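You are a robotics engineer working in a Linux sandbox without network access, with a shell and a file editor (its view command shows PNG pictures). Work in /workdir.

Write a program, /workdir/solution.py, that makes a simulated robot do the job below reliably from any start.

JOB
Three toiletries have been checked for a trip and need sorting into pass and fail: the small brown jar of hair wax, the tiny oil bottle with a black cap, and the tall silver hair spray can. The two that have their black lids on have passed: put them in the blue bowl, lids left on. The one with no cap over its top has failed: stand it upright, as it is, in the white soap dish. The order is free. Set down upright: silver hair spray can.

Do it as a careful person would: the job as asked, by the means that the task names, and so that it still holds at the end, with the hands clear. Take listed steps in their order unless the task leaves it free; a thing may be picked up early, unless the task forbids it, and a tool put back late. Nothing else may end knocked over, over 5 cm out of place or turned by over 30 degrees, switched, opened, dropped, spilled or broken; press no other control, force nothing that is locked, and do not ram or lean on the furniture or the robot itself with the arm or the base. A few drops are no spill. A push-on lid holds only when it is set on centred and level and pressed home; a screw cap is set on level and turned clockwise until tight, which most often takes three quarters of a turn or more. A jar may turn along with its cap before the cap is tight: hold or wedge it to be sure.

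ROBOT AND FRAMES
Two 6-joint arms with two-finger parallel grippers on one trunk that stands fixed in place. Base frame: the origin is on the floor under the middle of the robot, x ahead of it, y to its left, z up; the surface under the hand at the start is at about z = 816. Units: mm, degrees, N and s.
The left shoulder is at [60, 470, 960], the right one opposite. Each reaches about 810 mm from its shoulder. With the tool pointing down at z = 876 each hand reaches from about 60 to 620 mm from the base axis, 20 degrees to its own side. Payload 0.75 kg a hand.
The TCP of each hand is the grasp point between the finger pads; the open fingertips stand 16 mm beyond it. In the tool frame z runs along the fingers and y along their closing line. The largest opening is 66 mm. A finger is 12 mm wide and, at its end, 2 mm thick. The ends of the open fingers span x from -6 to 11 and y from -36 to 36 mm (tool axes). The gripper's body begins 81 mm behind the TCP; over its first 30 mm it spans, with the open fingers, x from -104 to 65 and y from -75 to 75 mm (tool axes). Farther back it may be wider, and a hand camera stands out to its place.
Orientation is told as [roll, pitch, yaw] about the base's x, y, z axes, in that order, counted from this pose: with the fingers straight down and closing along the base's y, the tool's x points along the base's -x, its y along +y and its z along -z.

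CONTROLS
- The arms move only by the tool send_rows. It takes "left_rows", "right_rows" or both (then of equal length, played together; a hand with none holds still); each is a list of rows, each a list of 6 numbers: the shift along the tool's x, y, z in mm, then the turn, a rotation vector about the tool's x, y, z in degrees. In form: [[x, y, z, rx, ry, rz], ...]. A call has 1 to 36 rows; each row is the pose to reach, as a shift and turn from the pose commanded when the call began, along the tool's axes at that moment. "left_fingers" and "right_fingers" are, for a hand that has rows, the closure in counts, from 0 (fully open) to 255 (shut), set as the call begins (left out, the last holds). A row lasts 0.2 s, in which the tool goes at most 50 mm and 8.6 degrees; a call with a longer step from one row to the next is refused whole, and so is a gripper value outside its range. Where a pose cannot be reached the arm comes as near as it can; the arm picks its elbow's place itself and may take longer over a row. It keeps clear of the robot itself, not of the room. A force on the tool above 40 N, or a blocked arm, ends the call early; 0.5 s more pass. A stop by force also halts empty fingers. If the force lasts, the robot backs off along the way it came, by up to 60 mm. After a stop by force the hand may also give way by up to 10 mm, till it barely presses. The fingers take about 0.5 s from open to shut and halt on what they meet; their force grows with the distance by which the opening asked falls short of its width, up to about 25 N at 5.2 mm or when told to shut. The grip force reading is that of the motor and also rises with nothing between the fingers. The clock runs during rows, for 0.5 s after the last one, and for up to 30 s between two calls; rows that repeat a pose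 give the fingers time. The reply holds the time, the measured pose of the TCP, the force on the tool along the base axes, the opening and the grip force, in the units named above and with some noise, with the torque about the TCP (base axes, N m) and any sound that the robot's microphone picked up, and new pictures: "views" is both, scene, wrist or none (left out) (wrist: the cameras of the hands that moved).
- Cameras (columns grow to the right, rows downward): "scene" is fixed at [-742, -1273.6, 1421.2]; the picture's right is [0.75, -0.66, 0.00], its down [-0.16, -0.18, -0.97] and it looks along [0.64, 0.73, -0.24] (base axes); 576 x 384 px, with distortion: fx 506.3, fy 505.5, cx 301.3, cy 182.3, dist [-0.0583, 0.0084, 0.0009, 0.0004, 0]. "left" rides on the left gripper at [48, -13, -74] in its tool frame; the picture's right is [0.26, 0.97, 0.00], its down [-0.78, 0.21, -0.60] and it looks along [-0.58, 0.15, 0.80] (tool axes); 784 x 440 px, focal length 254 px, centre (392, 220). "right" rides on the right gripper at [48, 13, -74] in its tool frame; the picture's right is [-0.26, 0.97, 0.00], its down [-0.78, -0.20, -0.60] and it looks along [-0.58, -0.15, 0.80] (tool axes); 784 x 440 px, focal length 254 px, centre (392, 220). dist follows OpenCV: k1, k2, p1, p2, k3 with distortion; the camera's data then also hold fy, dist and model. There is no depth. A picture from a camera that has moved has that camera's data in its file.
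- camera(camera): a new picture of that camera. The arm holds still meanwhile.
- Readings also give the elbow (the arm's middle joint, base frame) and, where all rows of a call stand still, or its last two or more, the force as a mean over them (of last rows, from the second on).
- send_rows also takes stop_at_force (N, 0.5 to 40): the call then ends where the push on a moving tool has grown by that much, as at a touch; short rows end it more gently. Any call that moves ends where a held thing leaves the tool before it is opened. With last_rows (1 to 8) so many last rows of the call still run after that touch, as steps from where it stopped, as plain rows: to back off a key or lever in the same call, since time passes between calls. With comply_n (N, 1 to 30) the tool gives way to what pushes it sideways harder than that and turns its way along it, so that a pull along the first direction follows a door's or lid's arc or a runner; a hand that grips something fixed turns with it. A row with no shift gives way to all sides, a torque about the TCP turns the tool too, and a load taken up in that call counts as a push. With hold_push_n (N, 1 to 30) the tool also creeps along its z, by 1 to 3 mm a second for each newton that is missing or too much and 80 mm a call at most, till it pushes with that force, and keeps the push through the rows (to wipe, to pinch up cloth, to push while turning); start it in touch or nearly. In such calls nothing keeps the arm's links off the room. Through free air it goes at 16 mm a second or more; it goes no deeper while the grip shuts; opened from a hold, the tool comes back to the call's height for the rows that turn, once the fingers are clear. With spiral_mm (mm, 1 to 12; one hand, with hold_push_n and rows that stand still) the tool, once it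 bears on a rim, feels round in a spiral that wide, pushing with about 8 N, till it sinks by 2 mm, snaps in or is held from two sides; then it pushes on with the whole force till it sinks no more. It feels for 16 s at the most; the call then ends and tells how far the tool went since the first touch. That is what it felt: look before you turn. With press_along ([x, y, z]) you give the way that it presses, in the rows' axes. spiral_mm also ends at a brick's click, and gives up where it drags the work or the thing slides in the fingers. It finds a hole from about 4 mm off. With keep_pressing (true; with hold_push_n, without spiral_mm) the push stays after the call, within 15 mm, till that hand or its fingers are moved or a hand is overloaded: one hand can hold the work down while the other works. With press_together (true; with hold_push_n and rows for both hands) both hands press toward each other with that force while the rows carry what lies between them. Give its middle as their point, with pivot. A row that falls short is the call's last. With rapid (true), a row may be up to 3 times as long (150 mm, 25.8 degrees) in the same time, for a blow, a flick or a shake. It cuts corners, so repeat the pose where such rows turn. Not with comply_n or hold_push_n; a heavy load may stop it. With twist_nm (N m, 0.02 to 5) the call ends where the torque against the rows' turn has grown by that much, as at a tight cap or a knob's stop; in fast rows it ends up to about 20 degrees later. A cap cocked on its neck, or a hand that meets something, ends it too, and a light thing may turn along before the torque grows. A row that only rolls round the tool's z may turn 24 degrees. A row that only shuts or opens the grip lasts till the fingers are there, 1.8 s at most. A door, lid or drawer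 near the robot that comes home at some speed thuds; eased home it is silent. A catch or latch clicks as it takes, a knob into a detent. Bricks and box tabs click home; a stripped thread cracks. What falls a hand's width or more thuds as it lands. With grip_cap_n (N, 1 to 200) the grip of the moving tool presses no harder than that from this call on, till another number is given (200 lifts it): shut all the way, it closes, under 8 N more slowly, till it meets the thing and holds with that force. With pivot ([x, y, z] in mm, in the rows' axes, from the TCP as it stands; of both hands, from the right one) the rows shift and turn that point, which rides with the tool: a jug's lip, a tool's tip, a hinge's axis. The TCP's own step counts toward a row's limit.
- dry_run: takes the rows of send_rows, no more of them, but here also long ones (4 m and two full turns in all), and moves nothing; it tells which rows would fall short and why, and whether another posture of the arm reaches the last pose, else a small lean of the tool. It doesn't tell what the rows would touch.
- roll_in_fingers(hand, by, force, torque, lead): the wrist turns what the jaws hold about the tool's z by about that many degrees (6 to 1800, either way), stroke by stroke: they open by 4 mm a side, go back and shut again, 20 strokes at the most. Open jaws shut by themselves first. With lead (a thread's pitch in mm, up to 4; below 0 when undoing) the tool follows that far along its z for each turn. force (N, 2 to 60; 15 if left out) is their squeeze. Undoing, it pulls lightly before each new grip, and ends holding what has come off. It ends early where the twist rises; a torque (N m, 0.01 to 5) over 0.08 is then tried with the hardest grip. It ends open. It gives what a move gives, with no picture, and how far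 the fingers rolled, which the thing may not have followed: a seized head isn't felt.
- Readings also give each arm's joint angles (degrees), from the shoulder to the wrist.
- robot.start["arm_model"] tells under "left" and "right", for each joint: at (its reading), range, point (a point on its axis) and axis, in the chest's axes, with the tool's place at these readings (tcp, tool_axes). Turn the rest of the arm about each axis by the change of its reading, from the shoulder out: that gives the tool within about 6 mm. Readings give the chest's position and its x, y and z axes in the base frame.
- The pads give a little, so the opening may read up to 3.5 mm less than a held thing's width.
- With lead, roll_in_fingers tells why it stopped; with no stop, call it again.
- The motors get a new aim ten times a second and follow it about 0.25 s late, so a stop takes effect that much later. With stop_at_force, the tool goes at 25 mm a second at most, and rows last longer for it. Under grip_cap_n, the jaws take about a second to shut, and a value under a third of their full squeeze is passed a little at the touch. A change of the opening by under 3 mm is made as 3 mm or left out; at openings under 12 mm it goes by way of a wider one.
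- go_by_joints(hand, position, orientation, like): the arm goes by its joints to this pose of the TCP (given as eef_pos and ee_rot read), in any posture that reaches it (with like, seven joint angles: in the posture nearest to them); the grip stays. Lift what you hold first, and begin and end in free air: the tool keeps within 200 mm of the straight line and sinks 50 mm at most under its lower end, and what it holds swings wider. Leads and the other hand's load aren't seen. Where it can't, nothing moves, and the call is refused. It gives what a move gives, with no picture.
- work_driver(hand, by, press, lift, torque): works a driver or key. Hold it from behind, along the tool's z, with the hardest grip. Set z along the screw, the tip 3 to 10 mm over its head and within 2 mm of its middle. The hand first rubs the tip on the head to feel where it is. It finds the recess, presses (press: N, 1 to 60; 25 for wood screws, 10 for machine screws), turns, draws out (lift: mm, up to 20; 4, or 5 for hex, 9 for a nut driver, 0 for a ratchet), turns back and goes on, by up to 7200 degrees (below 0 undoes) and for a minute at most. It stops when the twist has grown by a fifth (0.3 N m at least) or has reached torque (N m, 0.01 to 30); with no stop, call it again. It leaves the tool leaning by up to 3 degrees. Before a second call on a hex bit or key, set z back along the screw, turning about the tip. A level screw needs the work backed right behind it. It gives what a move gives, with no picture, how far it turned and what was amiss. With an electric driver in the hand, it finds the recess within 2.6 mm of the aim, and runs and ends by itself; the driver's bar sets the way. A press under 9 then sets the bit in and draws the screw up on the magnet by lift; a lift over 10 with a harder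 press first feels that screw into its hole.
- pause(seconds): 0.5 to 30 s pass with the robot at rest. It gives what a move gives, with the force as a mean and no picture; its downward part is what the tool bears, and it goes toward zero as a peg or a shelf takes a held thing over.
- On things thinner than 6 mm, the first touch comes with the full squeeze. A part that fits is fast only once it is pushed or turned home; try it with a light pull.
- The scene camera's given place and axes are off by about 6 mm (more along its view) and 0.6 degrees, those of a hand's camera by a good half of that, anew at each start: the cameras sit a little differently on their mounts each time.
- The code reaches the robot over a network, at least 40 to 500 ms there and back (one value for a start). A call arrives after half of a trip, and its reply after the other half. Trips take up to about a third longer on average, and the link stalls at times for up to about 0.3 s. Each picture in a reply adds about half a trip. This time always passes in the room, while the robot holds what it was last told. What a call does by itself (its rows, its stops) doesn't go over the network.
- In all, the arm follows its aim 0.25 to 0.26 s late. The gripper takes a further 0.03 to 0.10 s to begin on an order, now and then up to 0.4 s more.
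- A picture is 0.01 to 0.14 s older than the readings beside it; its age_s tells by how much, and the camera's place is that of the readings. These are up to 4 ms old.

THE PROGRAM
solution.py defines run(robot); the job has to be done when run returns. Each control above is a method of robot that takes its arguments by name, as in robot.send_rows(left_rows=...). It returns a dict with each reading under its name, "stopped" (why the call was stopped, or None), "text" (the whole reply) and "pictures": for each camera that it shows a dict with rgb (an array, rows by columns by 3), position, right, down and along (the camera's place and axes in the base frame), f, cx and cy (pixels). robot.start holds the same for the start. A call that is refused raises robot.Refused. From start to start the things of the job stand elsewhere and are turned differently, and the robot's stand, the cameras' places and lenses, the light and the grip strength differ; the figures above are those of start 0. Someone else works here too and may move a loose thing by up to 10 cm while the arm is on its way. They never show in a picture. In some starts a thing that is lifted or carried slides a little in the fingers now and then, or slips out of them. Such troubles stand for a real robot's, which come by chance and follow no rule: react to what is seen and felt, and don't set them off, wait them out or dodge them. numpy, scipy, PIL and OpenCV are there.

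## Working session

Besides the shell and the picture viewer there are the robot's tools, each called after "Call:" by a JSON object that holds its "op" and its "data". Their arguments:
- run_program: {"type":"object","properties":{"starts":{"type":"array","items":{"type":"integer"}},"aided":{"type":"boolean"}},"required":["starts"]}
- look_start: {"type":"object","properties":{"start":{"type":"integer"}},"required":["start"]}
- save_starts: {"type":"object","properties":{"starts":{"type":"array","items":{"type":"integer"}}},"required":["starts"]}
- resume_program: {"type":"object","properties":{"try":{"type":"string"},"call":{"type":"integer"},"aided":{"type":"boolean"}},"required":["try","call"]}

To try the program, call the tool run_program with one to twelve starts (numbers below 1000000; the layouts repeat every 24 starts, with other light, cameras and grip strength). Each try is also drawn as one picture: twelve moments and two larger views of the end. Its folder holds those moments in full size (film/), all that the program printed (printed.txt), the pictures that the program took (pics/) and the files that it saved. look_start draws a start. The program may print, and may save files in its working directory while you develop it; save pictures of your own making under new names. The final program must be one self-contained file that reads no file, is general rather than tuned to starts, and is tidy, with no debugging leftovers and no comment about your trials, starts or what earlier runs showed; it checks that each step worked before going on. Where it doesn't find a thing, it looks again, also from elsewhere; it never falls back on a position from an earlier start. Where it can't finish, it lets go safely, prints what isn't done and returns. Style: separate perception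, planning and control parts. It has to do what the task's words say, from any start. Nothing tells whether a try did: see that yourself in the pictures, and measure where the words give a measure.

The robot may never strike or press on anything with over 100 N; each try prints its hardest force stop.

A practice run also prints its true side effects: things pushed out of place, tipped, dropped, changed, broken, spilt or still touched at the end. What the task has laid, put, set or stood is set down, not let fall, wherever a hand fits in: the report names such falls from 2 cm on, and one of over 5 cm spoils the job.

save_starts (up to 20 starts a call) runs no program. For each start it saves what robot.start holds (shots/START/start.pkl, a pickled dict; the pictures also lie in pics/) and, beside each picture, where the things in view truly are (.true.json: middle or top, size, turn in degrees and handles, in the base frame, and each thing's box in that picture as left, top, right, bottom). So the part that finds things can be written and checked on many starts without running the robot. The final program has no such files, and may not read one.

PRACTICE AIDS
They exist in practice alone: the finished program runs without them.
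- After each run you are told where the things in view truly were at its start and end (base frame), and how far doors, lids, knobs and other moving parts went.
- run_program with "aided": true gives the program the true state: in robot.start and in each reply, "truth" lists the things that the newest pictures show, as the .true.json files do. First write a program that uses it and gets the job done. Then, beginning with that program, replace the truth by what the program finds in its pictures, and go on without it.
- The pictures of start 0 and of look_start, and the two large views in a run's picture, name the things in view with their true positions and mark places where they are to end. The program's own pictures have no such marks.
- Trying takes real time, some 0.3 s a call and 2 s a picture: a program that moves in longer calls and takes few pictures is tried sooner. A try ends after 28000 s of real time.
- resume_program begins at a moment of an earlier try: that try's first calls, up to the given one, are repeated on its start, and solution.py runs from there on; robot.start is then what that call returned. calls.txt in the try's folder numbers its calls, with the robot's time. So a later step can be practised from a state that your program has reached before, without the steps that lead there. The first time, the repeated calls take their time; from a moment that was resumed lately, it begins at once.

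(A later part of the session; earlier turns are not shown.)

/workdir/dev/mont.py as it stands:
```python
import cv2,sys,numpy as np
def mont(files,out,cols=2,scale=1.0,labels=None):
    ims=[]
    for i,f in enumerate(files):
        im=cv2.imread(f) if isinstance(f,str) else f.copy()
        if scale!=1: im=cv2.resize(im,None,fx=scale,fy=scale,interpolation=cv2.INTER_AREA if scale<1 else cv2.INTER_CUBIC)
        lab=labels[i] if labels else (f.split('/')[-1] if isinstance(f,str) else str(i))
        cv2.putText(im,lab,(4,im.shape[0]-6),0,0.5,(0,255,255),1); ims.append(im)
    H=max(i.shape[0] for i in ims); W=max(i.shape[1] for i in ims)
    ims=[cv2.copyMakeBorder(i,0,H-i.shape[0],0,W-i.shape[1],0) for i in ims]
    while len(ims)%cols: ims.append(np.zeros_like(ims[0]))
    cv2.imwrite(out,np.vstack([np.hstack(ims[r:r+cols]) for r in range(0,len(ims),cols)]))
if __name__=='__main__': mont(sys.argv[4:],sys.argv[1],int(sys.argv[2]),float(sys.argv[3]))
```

View /workdir/view/a.png

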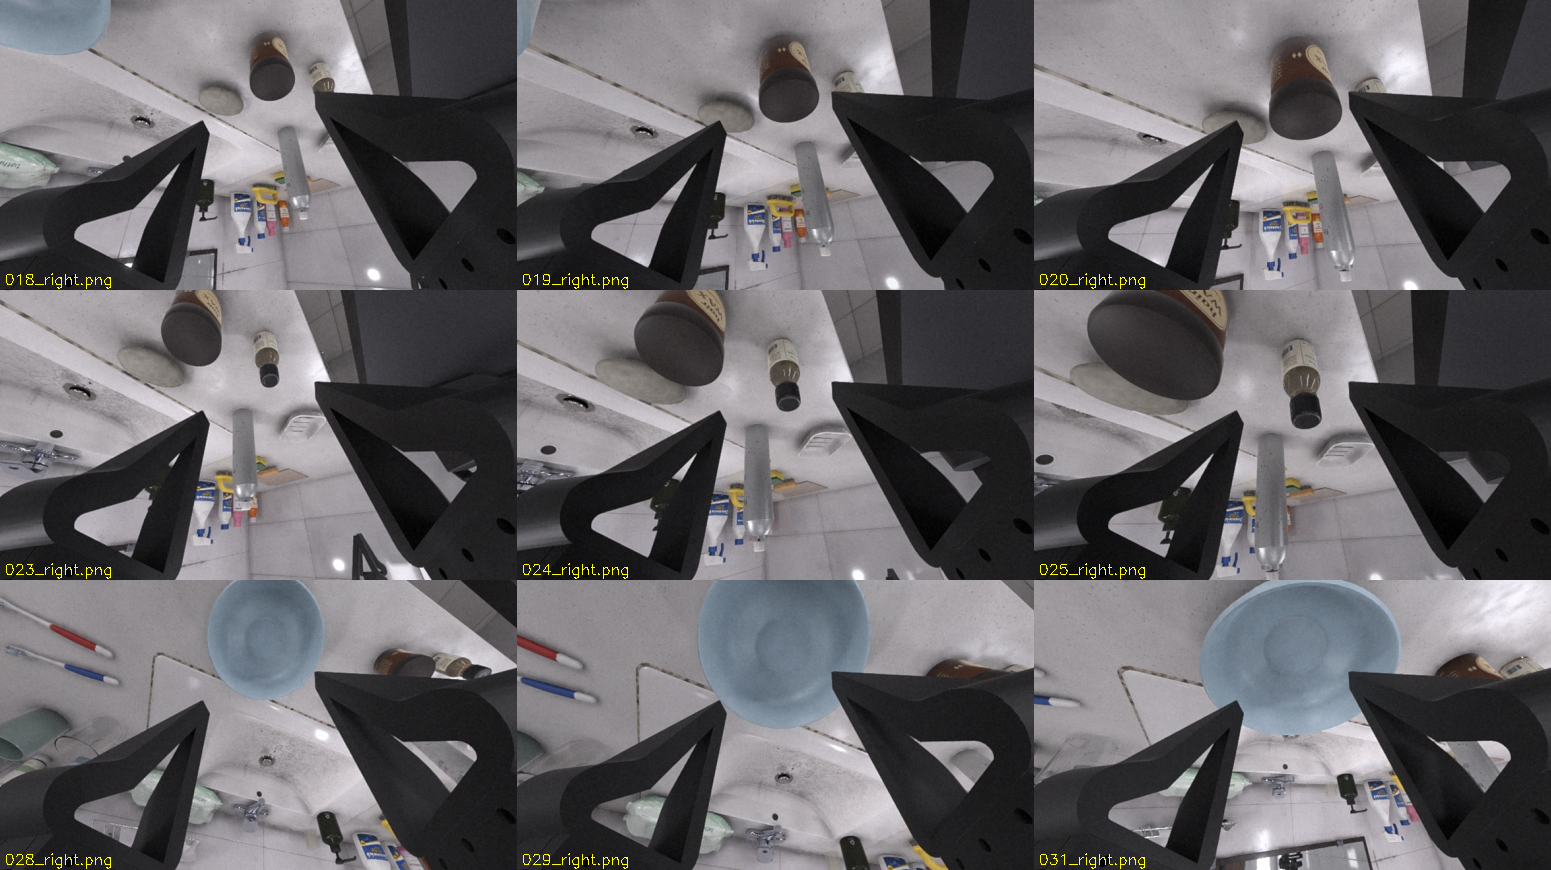

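```bash
cd /workdir; cat > dev/cam.py <<'E'
import numpy as np, cv2, pickle
from scipy.spatial.transform import Rotation as Rot
class Cam:
    def __init__(s,pic):
        s.rgb=pic['rgb']; s.p=np.array(pic['position'],float); s.R=np.c_[pic['right'],pic['down'],pic['along']]
        s.f=pic['f']; s.c=np.array([pic['cx'],pic['cy']])
    def proj(s,P):
        q=(np.asarray(P,float)-s.p)@s.R
        return q[...,:2]/np.maximum(q[...,2:],1)*s.f+s.c
    def ray(s,uv):
        uv=np.asarray(uv,float); d=np.concatenate([(uv-s.c)/s.f,np.ones(uv.shape[:-1]+(1,))],-1)
        return d@s.R.T
def manhattan(cam,mask=None,dbg=None):
    g=cv2.cvtColor(cam.rgb,cv2.COLOR_RGB2GRAY)
    L=cv2.createLineSegmentDetector(cv2.LSD_REFINE_STD).detect(g)[0].reshape(-1,4)
    ln=np.hypot(*(L[:,:2]-L[:,2:]).T); k=ln>20
    if mask is not None:
        m=((L[:,:2]+L[:,2:])/2).astype(int); k&=~mask[m[:,1].clip(0,439),m[:,0].clip(0,783)]
    L=L[k]; ln=ln[k]
    n=np.cross(cam.ray(L[:,:2]),cam.ray(L[:,2:])); n/=np.linalg.norm(n,axis=1)[:,None]
    gr=np.arange(-8,8.1,1.0); W=np.array(np.meshgrid(gr,gr,gr)).reshape(3,-1).T
    Rs=Rot.from_rotvec(W,degrees=True).as_matrix()
    e=np.abs(np.einsum('kij,nj->kni',Rs,n)).min(2)
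    sc=(np.exp(-(e/np.radians(0.8))**2/2)*np.sqrt(ln)).sum(1)
    R=Rs[sc.argmax()]
    for sg in (1,.7,.5,.4,.4,.4):
        m=n@R.T; a=np.abs(m).argmin(1); r=m[np.arange(len(m)),a]
        J=np.cross(m,np.eye(3)[a]); w=np.exp(-(r/np.radians(sg))**2/2)*ln/40
        H=(J*w[:,None]).T@J+1e-3*np.eye(3); R=Rot.from_rotvec(-np.linalg.solve(H,J.T@(w*r))).as_matrix()@R
    if dbg is not None:
        for l,aa,rr in zip(L,a,r):
            col=[(0,0,255),(0,255,0),(255,0,0)][aa] if abs(rr)<np.radians(.7) else (128,128,128)
            cv2.line(dbg,tuple(l[:2].astype(int)),tuple(l[2:].astype(int)),col,1)
    return R,0.4*np.sqrt(np.diag(np.linalg.inv(H)))
def finger_mask(rgb):
    g=cv2.GaussianBlur(cv2.cvtColor(rgb,cv2.COLOR_RGB2GRAY),(0,0),1.5)
    m=(g<60).astype(np.uint8); m[:120]=0
    n,lab=cv2.connectedComponents(m)
    keep=np.isin(lab,[i for i in range(1,n) if (lab==i).sum()>8000])
    return cv2.dilate(keep.astype(np.uint8),np.ones((9,9)))>0
E
cat > dev/a1.py <<'E'
from cam import *
import sys
L=pickle.load(open('../runs/003_start1/log.pkl','rb'))
for tag,cmd,rep in L:
    for h,p in rep['pictures'].items():
        if h=='scene': continue
        c=Cam(p); R,sd=manhattan(c,finger_mask(c.rgb))
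        w=Rot.from_matrix(R).as_rotvec(degrees=True)
        Q=Rot.from_euler('xyz',rep[h+'_ee_rot'],degrees=True).as_matrix()@np.diag([-1.,1,-1])
        print(f'{tag:16s}{h:6s}',np.round(w,1),'tool',np.round(Q.T@w,1),'sd',np.round(sd,2),np.round(rep[h+'_joint angles']))
for s in range(24):
    rep=pickle.load(open(f'../shots/{s}/start.pkl','rb')); o=[]
    for h in('left','right'):
        c=Cam(rep['pictures'][h]); R,sd=manhattan(c,finger_mask(c.rgb))
        o+=[np.round(Rot.from_matrix(R).as_rotvec(degrees=True),1),np.round(sd.max(),2)]
    print(s,*o)
E
cd dev; python3 a1.py
```

```text
start           right  [-2.4 -0.3  0.4] tool [ 2.4 -0.3 -0.3] sd [0.14 0.27 0.07] [ 63.  37.   0.  33.   0. 112.  63.]
start           left   [-0.4 -1.9 -1.7] tool [ 0.4 -1.9  1.7] sd [0.16 0.23 0.08] [ 49.  -3.   0.  78.   0. 106.  49.]
r_survey        right  [-1.2  0.6  0.3] tool [ 0.8  1.1 -0.3] sd [0.18 0.22 0.07] [ 42.  -4.   0.  78.   0. 106.  12.]
l_survey        left   [-0.2 -2.  -1.2] tool [ 0.  -2.   1.2] sd [0.16 0.24 0.07] [ 37.   8.   0.  53.   7. 125.  41.]
l_survey2       left   [ 0.2 -2.  -1.4] tool [-1.2 -1.4  1.6] sd [0.13 0.18 0.07] [ 41.  -4.   0.  70.  -1. 104.   1.]
l_survey2closed left   [ 0.  -1.7 -1.4] tool [-0.9 -1.3  1.5] sd [0.12 0.23 0.07] [ 41.  -4.   0.  70.  -1. 104.   0.]
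can130          left   [ 1.1 -2.2 -1.6] tool [-1.  -1.2  2.5] sd [0.1  0.15 0.11] [ 35. -15.   0. 110.  -1.  55.   0.]
can70           left   [ 0.8 -2.4 -1.8] tool [-0.8 -1.6  2.6] sd [0.08 0.12 0.11] [ 35. -10.   0. 114.  -1.  45.   1.]
can30           left   [ 0.9 -2.4 -1.8] tool [-0.8 -1.5  2.6] sd [0.09 0.13 0.12] [ 36.  -4.   0. 115.  -2.  38.   2.]
canback         left   [ 0.8 -2.5 -1.7] tool [-1.  -1.6  2.5] sd [0.09 0.14 0.11] [ 36. -16.   0. 111.  -2.  55.   2.]
dish1050        left   [ 0.6 -1.4 -2. ] tool [-1.  -1.1  2. ] sd [0.12 0.23 0.09] [ 26. -13.   0. 107.   0.  84.   2.]
dish960         left   [ 0.7 -2.1 -2.4] tool [-1.4 -1.6  2.4] sd [0.11 0.17 0.13] [ 25.  -8.   0. 120.   0.  67.   1.]
dish900         left   [ 0.7 -2.  -2.6] tool [-1.4 -1.5  2.6] sd [0.19 0.3  0.19] [ 25.   1.   0. 121.   0.  56.   1.]
dish900         left   [ 1.2 -2.1 -2.5] tool [-0.4 -1.4  3.1] sd [0.09 0.16 0.23] [ 26. -25.   0. 156.  -3.  19.   5.]
park            left   [ 1.1 -2.2 -1.9] tool [-1.1 -2.1  1.9] sd [0.13 0.21 0.09] [ 12. -24.   0. 108.   0.  94.  12.]
jar150          right  [-2.4 -0.1  1.3] tool [ 0.6  2.1 -1.7] sd [0.1  0.13 0.09] [61. 12.  0. 89.  0. 54. -1.]
jar90           right  [-2.1 -0.3  1.4] tool [ 0.5  1.7 -1.8] sd [0.1  0.15 0.1 ] [61. 19.  0. 89.  0. 47. -0.]
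jar55           right  [-2.  -0.2  1.4] tool [ 0.5  1.6 -1.7] sd [0.1  0.13 0.11] [61. 24.  0. 88.  0. 43. -0.]
jar150          right  [-1.8 -0.6  1.2] tool [ 0.8  1.3 -1.6] sd [0.12 0.16 0.09] [62. 14.  0. 89.  0. 53.  0.]
bot150          right  [-1.9 -1.   1. ] tool [ 1.   1.4 -1.6] sd [0.12 0.12 0.1 ] [68. 22.  0. 73. -0. 59.  0.]
bot90           right  [-1.9 -1.   1.1] tool [ 1.   1.4 -1.7] sd [0.11 0.16 0.09] [68. 29.  0. 72. -0. 54.  0.]
bot55           right  [-2.  -1.   1.3] tool [ 0.9  1.5 -1.9] sd [0.11 0.15 0.1 ] [68. 35.  0. 69. -0. 51.  0.]
bot150          right  [-2.  -0.7  1.1] tool [ 0.9  1.5 -1.5] sd [0.12 0.16 0.1 ] [68. 25.  0. 72. -0. 60.  0.]
bowl            right  [-2.2  0.8  0.7] tool [ 1.2  2.  -0.7] sd [0.14 0.2  0.1 ] [38. 14.  0. 69.  1. 98. -0.]
bowl            right  [-2.1  0.6  1.1] tool [ 1.2  1.8 -1.1] sd [0.2  0.27 0.17] [38. 14.  0. 86.  1. 80. -0.]
bowl            right  [-2.   0.7  1.5] tool [ 0.4  1.8 -1.8] sd [0.11 0.21 0.19] [ 38.  -6.   0. 122.   1.  39.  -1.]
0 [ 0.1 -4.6 -3.2] 0.2 [ 0.2 -2.3  0.1] 0.28
1 [-0.4 -1.9 -1.7] 0.23 [-2.4 -0.3  0.4] 0.27
2 [ 0.2 -3.1  4. ] 0.14 [ 1.1 -0.1  1. ] 0.38
3 [-2.4 -3.6  1.8] 0.3 [ 0.7  0.3 -0.7] 0.5
4 [-3.1  1.7  0. ] 0.25 [ 1.7  1.5 -2.9] 0.14
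5 [ 1.  -2.5  1. ] 0.15 [-0.8  1.8  1.1] 0.24
6 [-0.9  1.1 -2.7] 0.2 [7.6 6.9 1.6] 0.26
7 [-1.7 -0.2  0.6] 0.15 [-2.4 -0.3  3. ] 0.4
8 [ 1.4  1.9 -3. ] 0.21 [-0.1 -2.5  0.2] 0.21
9 [ 1.3 -4.   1.7] 0.13 [-3.  -2.4  4.9] 0.25
10 [-0.5  3.6 -2.3] 0.15 [-1.8 -1.7  0.6] 0.17
11 [-0.7 -1.2 -2. ] 0.18 [-1.9 -4.8  0.4] 0.19
12 [ 0.1  0.3 -0.2] 0.23 [-1.7 -1.4 -0.7] 0.14
13 [ 0.8 -0.4 -4.5] 0.19 [ 1.2  0.6 -5.2] 0.16
14 [ 2.4  2.  -2.6] 0.25 [1.5 2.6 1.1] 0.47
15 [ 0.  -0.2  0.3] 0.27 [ 0.2 -0.8  0.6] 0.24
16 [ 4.5 -2.2 -0.5] 0.21 [ 1.1 -1.2 -2.3] 0.19
17 [1.6 0.2 2. ] 0.2 [-2.2 -2.2  1.9] 0.13
18 [ 3.5 -1.4 -0.1] 0.17 [ 2.   2.1 -1.1] 0.27
19 [0.8 1.3 3.2] 0.16 [-0.6  2.8  1.1] 0.25
20 [ 1.3 -1.4  0.5] 0.21 [-2.  -2.6  1.8] 0.31
21 [ 0.2  0.7 -0.1] 0.14 [-0.4 -1.4  0.8] 0.24
22 [ 0.2  1.1 -3.2] 0.18 [-1.1 -2.8 -3.2] 0.23
23 [-2.   1.2  3.8] 0.14 [ 1.3  3.1 -0.8] 0.19
```

```bash
cd /workdir/dev; cat > a2.py <<'E'
from cam import *
from mont import mont
ims=[]
for s in range(24):
    rep=pickle.load(open(f'../shots/{s}/start.pkl','rb')); o=[]
    for h in('left','right'):
        c=Cam(rep['pictures'][h]); Q=Rot.from_euler('xyz',rep[h+'_ee_rot'],degrees=True).as_matrix()@np.diag([-1.,1,-1]); p=np.array(rep[h+'_eef_pos'])
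        o+=[np.round(Q.T@(c.p-p),1),np.round(Q.T@c.R[:,2],2),c.f,c.rgb.shape[:2],list(rep['pictures'][h].keys())[8:]]
        if s in(1,8,17) and h=='left' or s in (1,) :
            for sg in(-1,1):
                pts=np.array([[x,sg*y,16] for x in(-6,0,6,11) for y in(33,36)]+[[0,sg*33,0]])
                uv=c.proj(pts@Q.T+p); m=uv.mean(0).astype(int)
                im=cv2.resize(c.rgb[m[1]-32:m[1]+32,m[0]-32:m[0]+32,::-1],None,fx=6,fy=6,interpolation=cv2.INTER_CUBIC)
                im=(255*(im/255.)**0.6).astype(np.uint8)
                for u in uv: cv2.circle(im,tuple(((u-m+32+.5)*6).astype(int)),3,(0,0,255),-1)
                ims.append(im)
    if s<10: print(s,*o)
mont(ims,'../view/a.png',4)
E
python3 a2.py
```

```text
0 [ 48.3 -13.6 -73.6] [-0.58  0.15  0.8 ] 254.3 (440, 784) ['rgb'] [ 48.3  13.8 -74.4] [-0.58 -0.15  0.8 ] 254.3 (440, 784) ['rgb']
1 [ 49.1 -14.  -73.5] [-0.58  0.15  0.8 ] 254.3 (440, 784) ['rgb'] [ 47.9  12.7 -74.2] [-0.58 -0.15  0.8 ] 254.3 (440, 784) ['rgb']
2 [ 48.9 -11.9 -73.5] [-0.58  0.15  0.8 ] 254.3 (440, 784) ['rgb'] [ 49.   12.3 -74.3] [-0.58 -0.15  0.8 ] 254.3 (440, 784) ['rgb']
3 [ 47.7 -12.9 -73.7] [-0.58  0.15  0.8 ] 254.3 (440, 784) ['rgb'] [ 49.4  13.3 -74.5] [-0.58 -0.15  0.8 ] 254.3 (440, 784) ['rgb']
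4 [ 47.8 -12.5 -73.6] [-0.58  0.15  0.8 ] 254.3 (440, 784) ['rgb'] [ 49.2  12.5 -74.1] [-0.58 -0.15  0.8 ] 254.3 (440, 784) ['rgb']
5 [ 49.6 -12.6 -73.3] [-0.58  0.15  0.8 ] 254.3 (440, 784) ['rgb'] [ 48.2  12.5 -74.4] [-0.58 -0.15  0.8 ] 254.3 (440, 784) ['rgb']
6 [ 49.7 -13.3 -73.7] [-0.58  0.15  0.8 ] 254.3 (440, 784) ['rgb'] [ 47.9  12.3 -74.6] [-0.58 -0.15  0.8 ] 254.3 (440, 784) ['rgb']
7 [ 49.6 -12.6 -73.5] [-0.58  0.15  0.8 ] 254.3 (440, 784) ['rgb'] [ 48.   12.4 -74.4] [-0.58 -0.15  0.8 ] 254.3 (440, 784) ['rgb']
8 [ 49.  -12.  -73.9] [-0.58  0.15  0.8 ] 254.3 (440, 784) ['rgb'] [ 49.   12.1 -74.6] [-0.58 -0.15  0.8 ] 254.3 (440, 784) ['rgb']
9 [ 48.  -13.5 -73.8] [-0.58  0.15  0.8 ] 254.3 (440, 784) ['rgb'] [ 48.7  13.5 -74.4] [-0.58 -0.15  0.8 ] 254.3 (440, 784) ['rgb']
```

View /workdir/view/a.png

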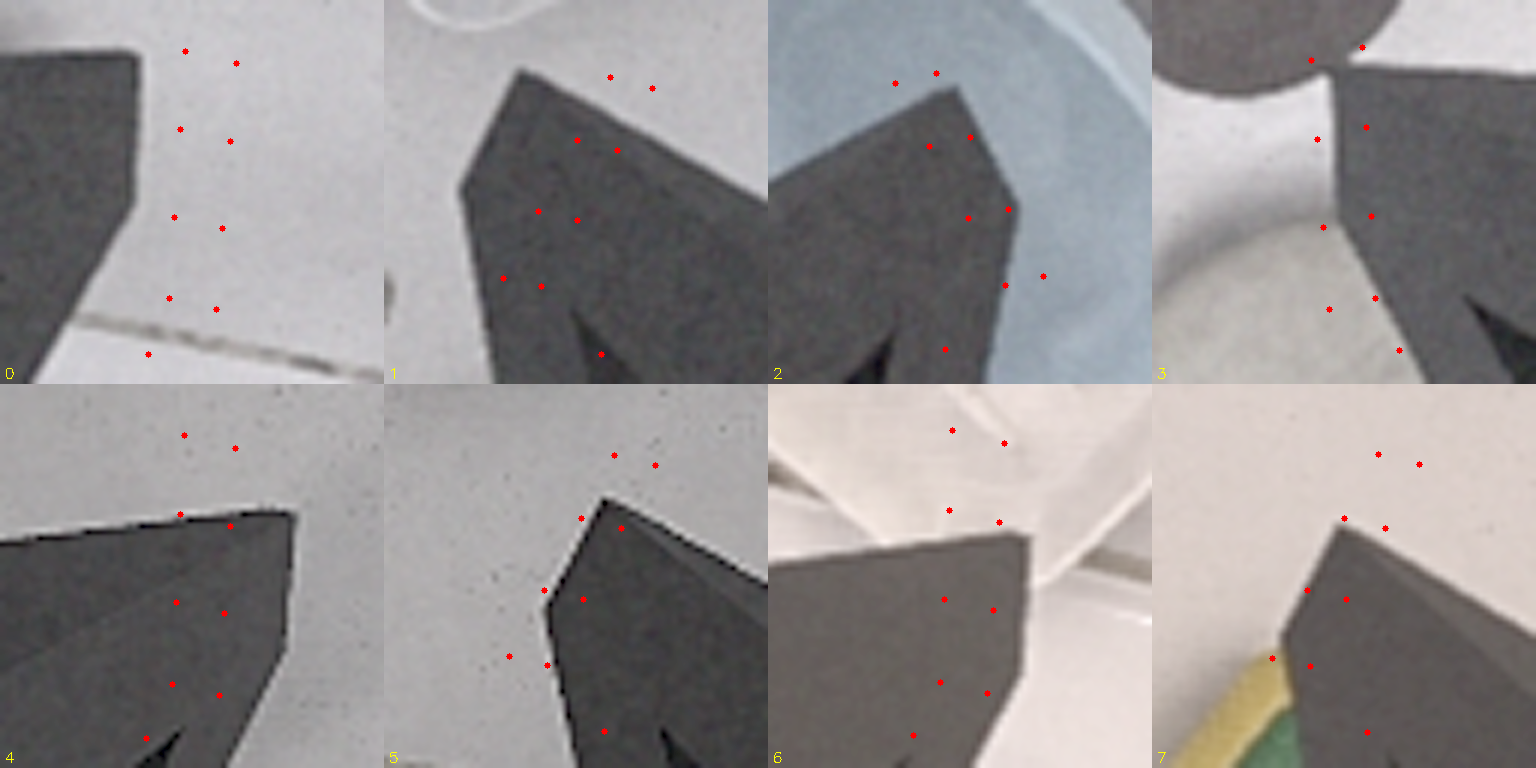

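```bash
cd /workdir/dev; cat > a3.py <<'E'
from cam import *
from scipy.ndimage import map_coordinates as mc
from scipy.optimize import least_squares
# template for the left camera (px): A1,A,B,B1 for the two fingers
TL=[np.array([[217,144.],[297,141],[296,165.5],[256,235]]),np.array([[537,223.],[467,184],[457.5,204],[470,284]])]
def fitline(g,a,b,rng):
    for r in (rng,2.5,2):
        t=np.linspace(.12,.88,25)[:,None]; P=a+(b-a)*t; d=(b-a)/np.linalg.norm(b-a); n=np.array([d[1],-d[0]])
        o=np.arange(-r,r+.01,.1); S=P[:,None]+o[None,:,None]*n
        v=np.abs(mc(g,[S[...,1]+.5*n[1],S[...,0]+.5*n[0]],order=3,prefilter=False)-mc(g,[S[...,1]-.5*n[1],S[...,0]-.5*n[0]],order=3,prefilter=False))
        k=o[v.argmax(1)]; w=v.max(1)
        s=least_squares(lambda x:(x[0]+(x[1]-x[0])*t[:,0]-k)*w/w.max(),[0,0],loss='soft_l1',f_scale=.2).x
        a=a+s[0]*n; b=b+s[1]*n
    return a,b
def inter(l,m):
    h=np.cross(np.cross(np.r_[l[0],1],np.r_[l[1],1]),np.cross(np.r_[m[0],1],np.r_[m[1],1])); return h[:2]/h[2]
obs=[]
for s in range(24):
    rep=pickle.load(open(f'../shots/{s}/start.pkl','rb'))
    for h in('left','right'):
        c=Cam(rep['pictures'][h]); Q=Rot.from_euler('xyz',rep[h+'_ee_rot'],degrees=True).as_matrix()@np.diag([-1.,1,-1]); p=np.array(rep[h+'_eef_pos'])
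        g=cv2.GaussianBlur(cv2.cvtColor(c.rgb,cv2.COLOR_RGB2GRAY).astype(np.float32),(0,0),.7)
        o=[]
        for T in TL:
            T=T.copy()
            if h=='right': T[:,0]=783-T[:,0]
            sg=1 if (np.cross(np.r_[T[1]-T[0],0],np.r_[T[2]-T[1],0])[2]>0) else -1
            P=[];N=[]
            for a,b in((T[1]+(T[0]-T[1])*.4,T[1]),(T[1],T[2]),(T[2],T[2]+(T[3]-T[2])*.4)):
                d=(b-a)/np.linalg.norm(b-a); P+=list(np.linspace(a,b,12)); N+=[sg*np.array([d[1],-d[0]])]*12
            P=np.array(P);N=np.array(N); gr=np.arange(-35,36); D=np.array(np.meshgrid(gr,gr)).reshape(2,-1).T
            f=lambda U:mc(g,[U[...,1],U[...,0]],order=1)
            sc=np.clip(f(P+D[:,None]+2*N)-f(P+D[:,None]-2*N),-40,40).sum(1); T=T+D[sc.argmax()]
            l=[fitline(g,T[i],T[i+1],(7,3,7)[i]) for i in range(3)]
            o.append([l[0][0],inter(l[0],l[1]),inter(l[1],l[2]),l[2][1]])
        obs.append((s,h,Q.T@(c.p-p),Q.T@c.R,np.array(o)))
def model(x,sg):
    A=np.array([x[0],x[1],x[2]]);B=np.array([x[3],33,x[4]]);A1=np.array([x[5],x[6],-10]);B1=np.array([x[7],x[8],-10])
    return np.array([A1,A,B,B1])*[1,sg,1]
def res1(x,m,ob):
    s,h,p,R,o=ob; r=[]
    R=Rot.from_rotvec(m[3:],degrees=True).as_matrix()@R
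    for k in range(2):
        sg=(-1,1)[k]*(1 if h=='left' else -1)
        q=(model(x,sg)-p-m[:3])@R; uv=q[:,:2]/q[:,2:]*254.3+[392-.5,220-.5]
        r+=list(uv[1]-o[k][1])+list(uv[2]-o[k][2])
        for a,b,pt in((uv[0],uv[1],o[k][0]),(uv[3],uv[2],o[k][3])):
            d=(b-a)/np.linalg.norm(b-a); r.append(d[0]*(pt-a)[1]-d[1]*(pt-a)[0])
    return np.r_[np.array(r)/.3,m[:3]/3,m[3:]/.35]
x0=np.array([8,33,16,0,16,10,45,-8,33.])
from scipy.sparse import lil_matrix
n=len(obs);S=lil_matrix((18*n+9,9+6*n)); S[:,:9]=1
for i in range(n): S[18*i:18*i+18,9+6*i:15+6*i]=1
F=lambda v:np.concatenate([res1(v[:9],v[9+6*i:15+6*i],ob) for i,ob in enumerate(obs)]+[(v[:9]-x0)/20])
r=least_squares(F,np.r_[x0,np.zeros(6*n)],jac_sparsity=S,loss='soft_l1',max_nfev=200)
print(np.round(model(r.x[:9],1),2)); M=r.x[9:].reshape(-1,6); print('mean',M.mean(0).round(2),'sd',M.std(0).round(2))
print('L',M[0::2].mean(0).round(2),'R',M[1::2].mean(0).round(2))
E=r.fun[:18*n].reshape(n,18)[:,:12]*.3; print(np.median(np.abs(E),0).round(2),np.abs(E).max(1).round(1)); print(M[:20].round(1))
E
python3 a3.py
```

```text
[[ 14.37  44.49 -10.  ]
 [  8.64  33.31  17.32]
 [ -1.38  33.    16.56]
 [-10.51  35.42 -10.  ]]
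mean [ 0.02  0.45  0.05 -0.02  0.01 -0.01] sd [2.56 2.15 3.16 0.23 0.22 0.26]
L [ 0.36  0.36 -0.72  0.04 -0.   -0.19] R [-0.32  0.54  0.83 -0.08  0.01  0.18]
[0.1  0.09 0.1  0.18 0.04 0.08 0.07 0.08 0.05 0.1  0.06 0.07] [0.3 0.6 0.3 0.3 0.4 0.2 0.4 0.2 0.2 0.3 0.3 8.1 0.2 0.4 0.1 4.7 0.3 0.5
 0.2 0.1 0.8 0.2 0.2 0.2 0.3 0.2 0.5 0.2 1.  0.4 0.4 0.1 0.2 0.3 0.2 0.3
 0.2 0.3 0.2 0.4 0.3 0.4 0.2 3.2 0.8 0.4 0.3 1.1]
[[-3.1  3.8  0.8  0.2 -0.3 -0.2]
 [-0.3 -0.3  5.1  0.   0.   0.3]
 [-1.1  5.  -0.6 -0.2  0.1 -0.2]
 [-1.2 -0.7  0.8  0.  -0.1  0.4]
 [ 2.4  1.8 -1.5 -0.1 -0.2 -0.2]
 [-2.4  1.6  4.9 -0.4 -0.1  0.5]
 [ 1.1  1.1 -4.  -0.  -0.3 -0.2]
 [-0.9 -0.4 -4.6  0.3  0.1  0.3]
 [ 1.1  3.7  0.6  0.4  0.2 -0.3]
 [-1.6  2.9 -2.  -0.2  0.2  0.4]
 [-2.4  1.8  2.3 -0.2 -0.3 -0. ]
 [ 2.1  2.9 -1.4 -0.3 -0.1 -0.1]
 [ 1.5 -0.8 -2.7 -0.3  0.5 -0.1]
 [ 0.1 -0.5 -2.1  0.1 -0.  -0.3]
 [-2.5 -1.8 -3.5  0.1 -0.1 -0.4]
 [-2.1 -3.1  5.7  0.1  0.7  0.1]
 [ 2.3 -3.6 -4.3 -0.1  0.3 -0.2]
 [-2.2  3.1 -2.7 -0.2 -0.1  0.1]
 [ 2.4  2.7  2.1 -0.   0.2 -0.1]
 [ 1.3 -0.6 -7.4  0.1 -0.2 -0.1]]
```

```bash
cd /workdir/dev; cat > a4.py <<'E'
from cam import *
from mont import mont
P='../runs/003_start1/pics/'
def crop(f,x0,y0,x1,y1,k,lo=0,hi=255):
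    im=cv2.imread(f)[y0:y1,x0:x1].astype(float); im=np.clip((im-lo)/(hi-lo),0,1)*255
    return cv2.resize(im.astype(np.uint8),None,fx=k,fy=k,interpolation=cv2.INTER_CUBIC)
ims=[crop(P+'007_left.png',310,0,480,240,2,60,220),crop(P+'013_left.png',290,0,500,200,2.4,110,220),crop(P+'020_right.png',340,40,480,230,2.6,0,180),crop(P+'025_right.png',360,60,460,230,2.9,0,200)]
cv2.imwrite('../view/a.png',np.hstack([cv2.copyMakeBorder(i,0,500-i.shape[0],0,4,0) for i in ims]))
E
python3 a4.py
```

```text
(no output)
```

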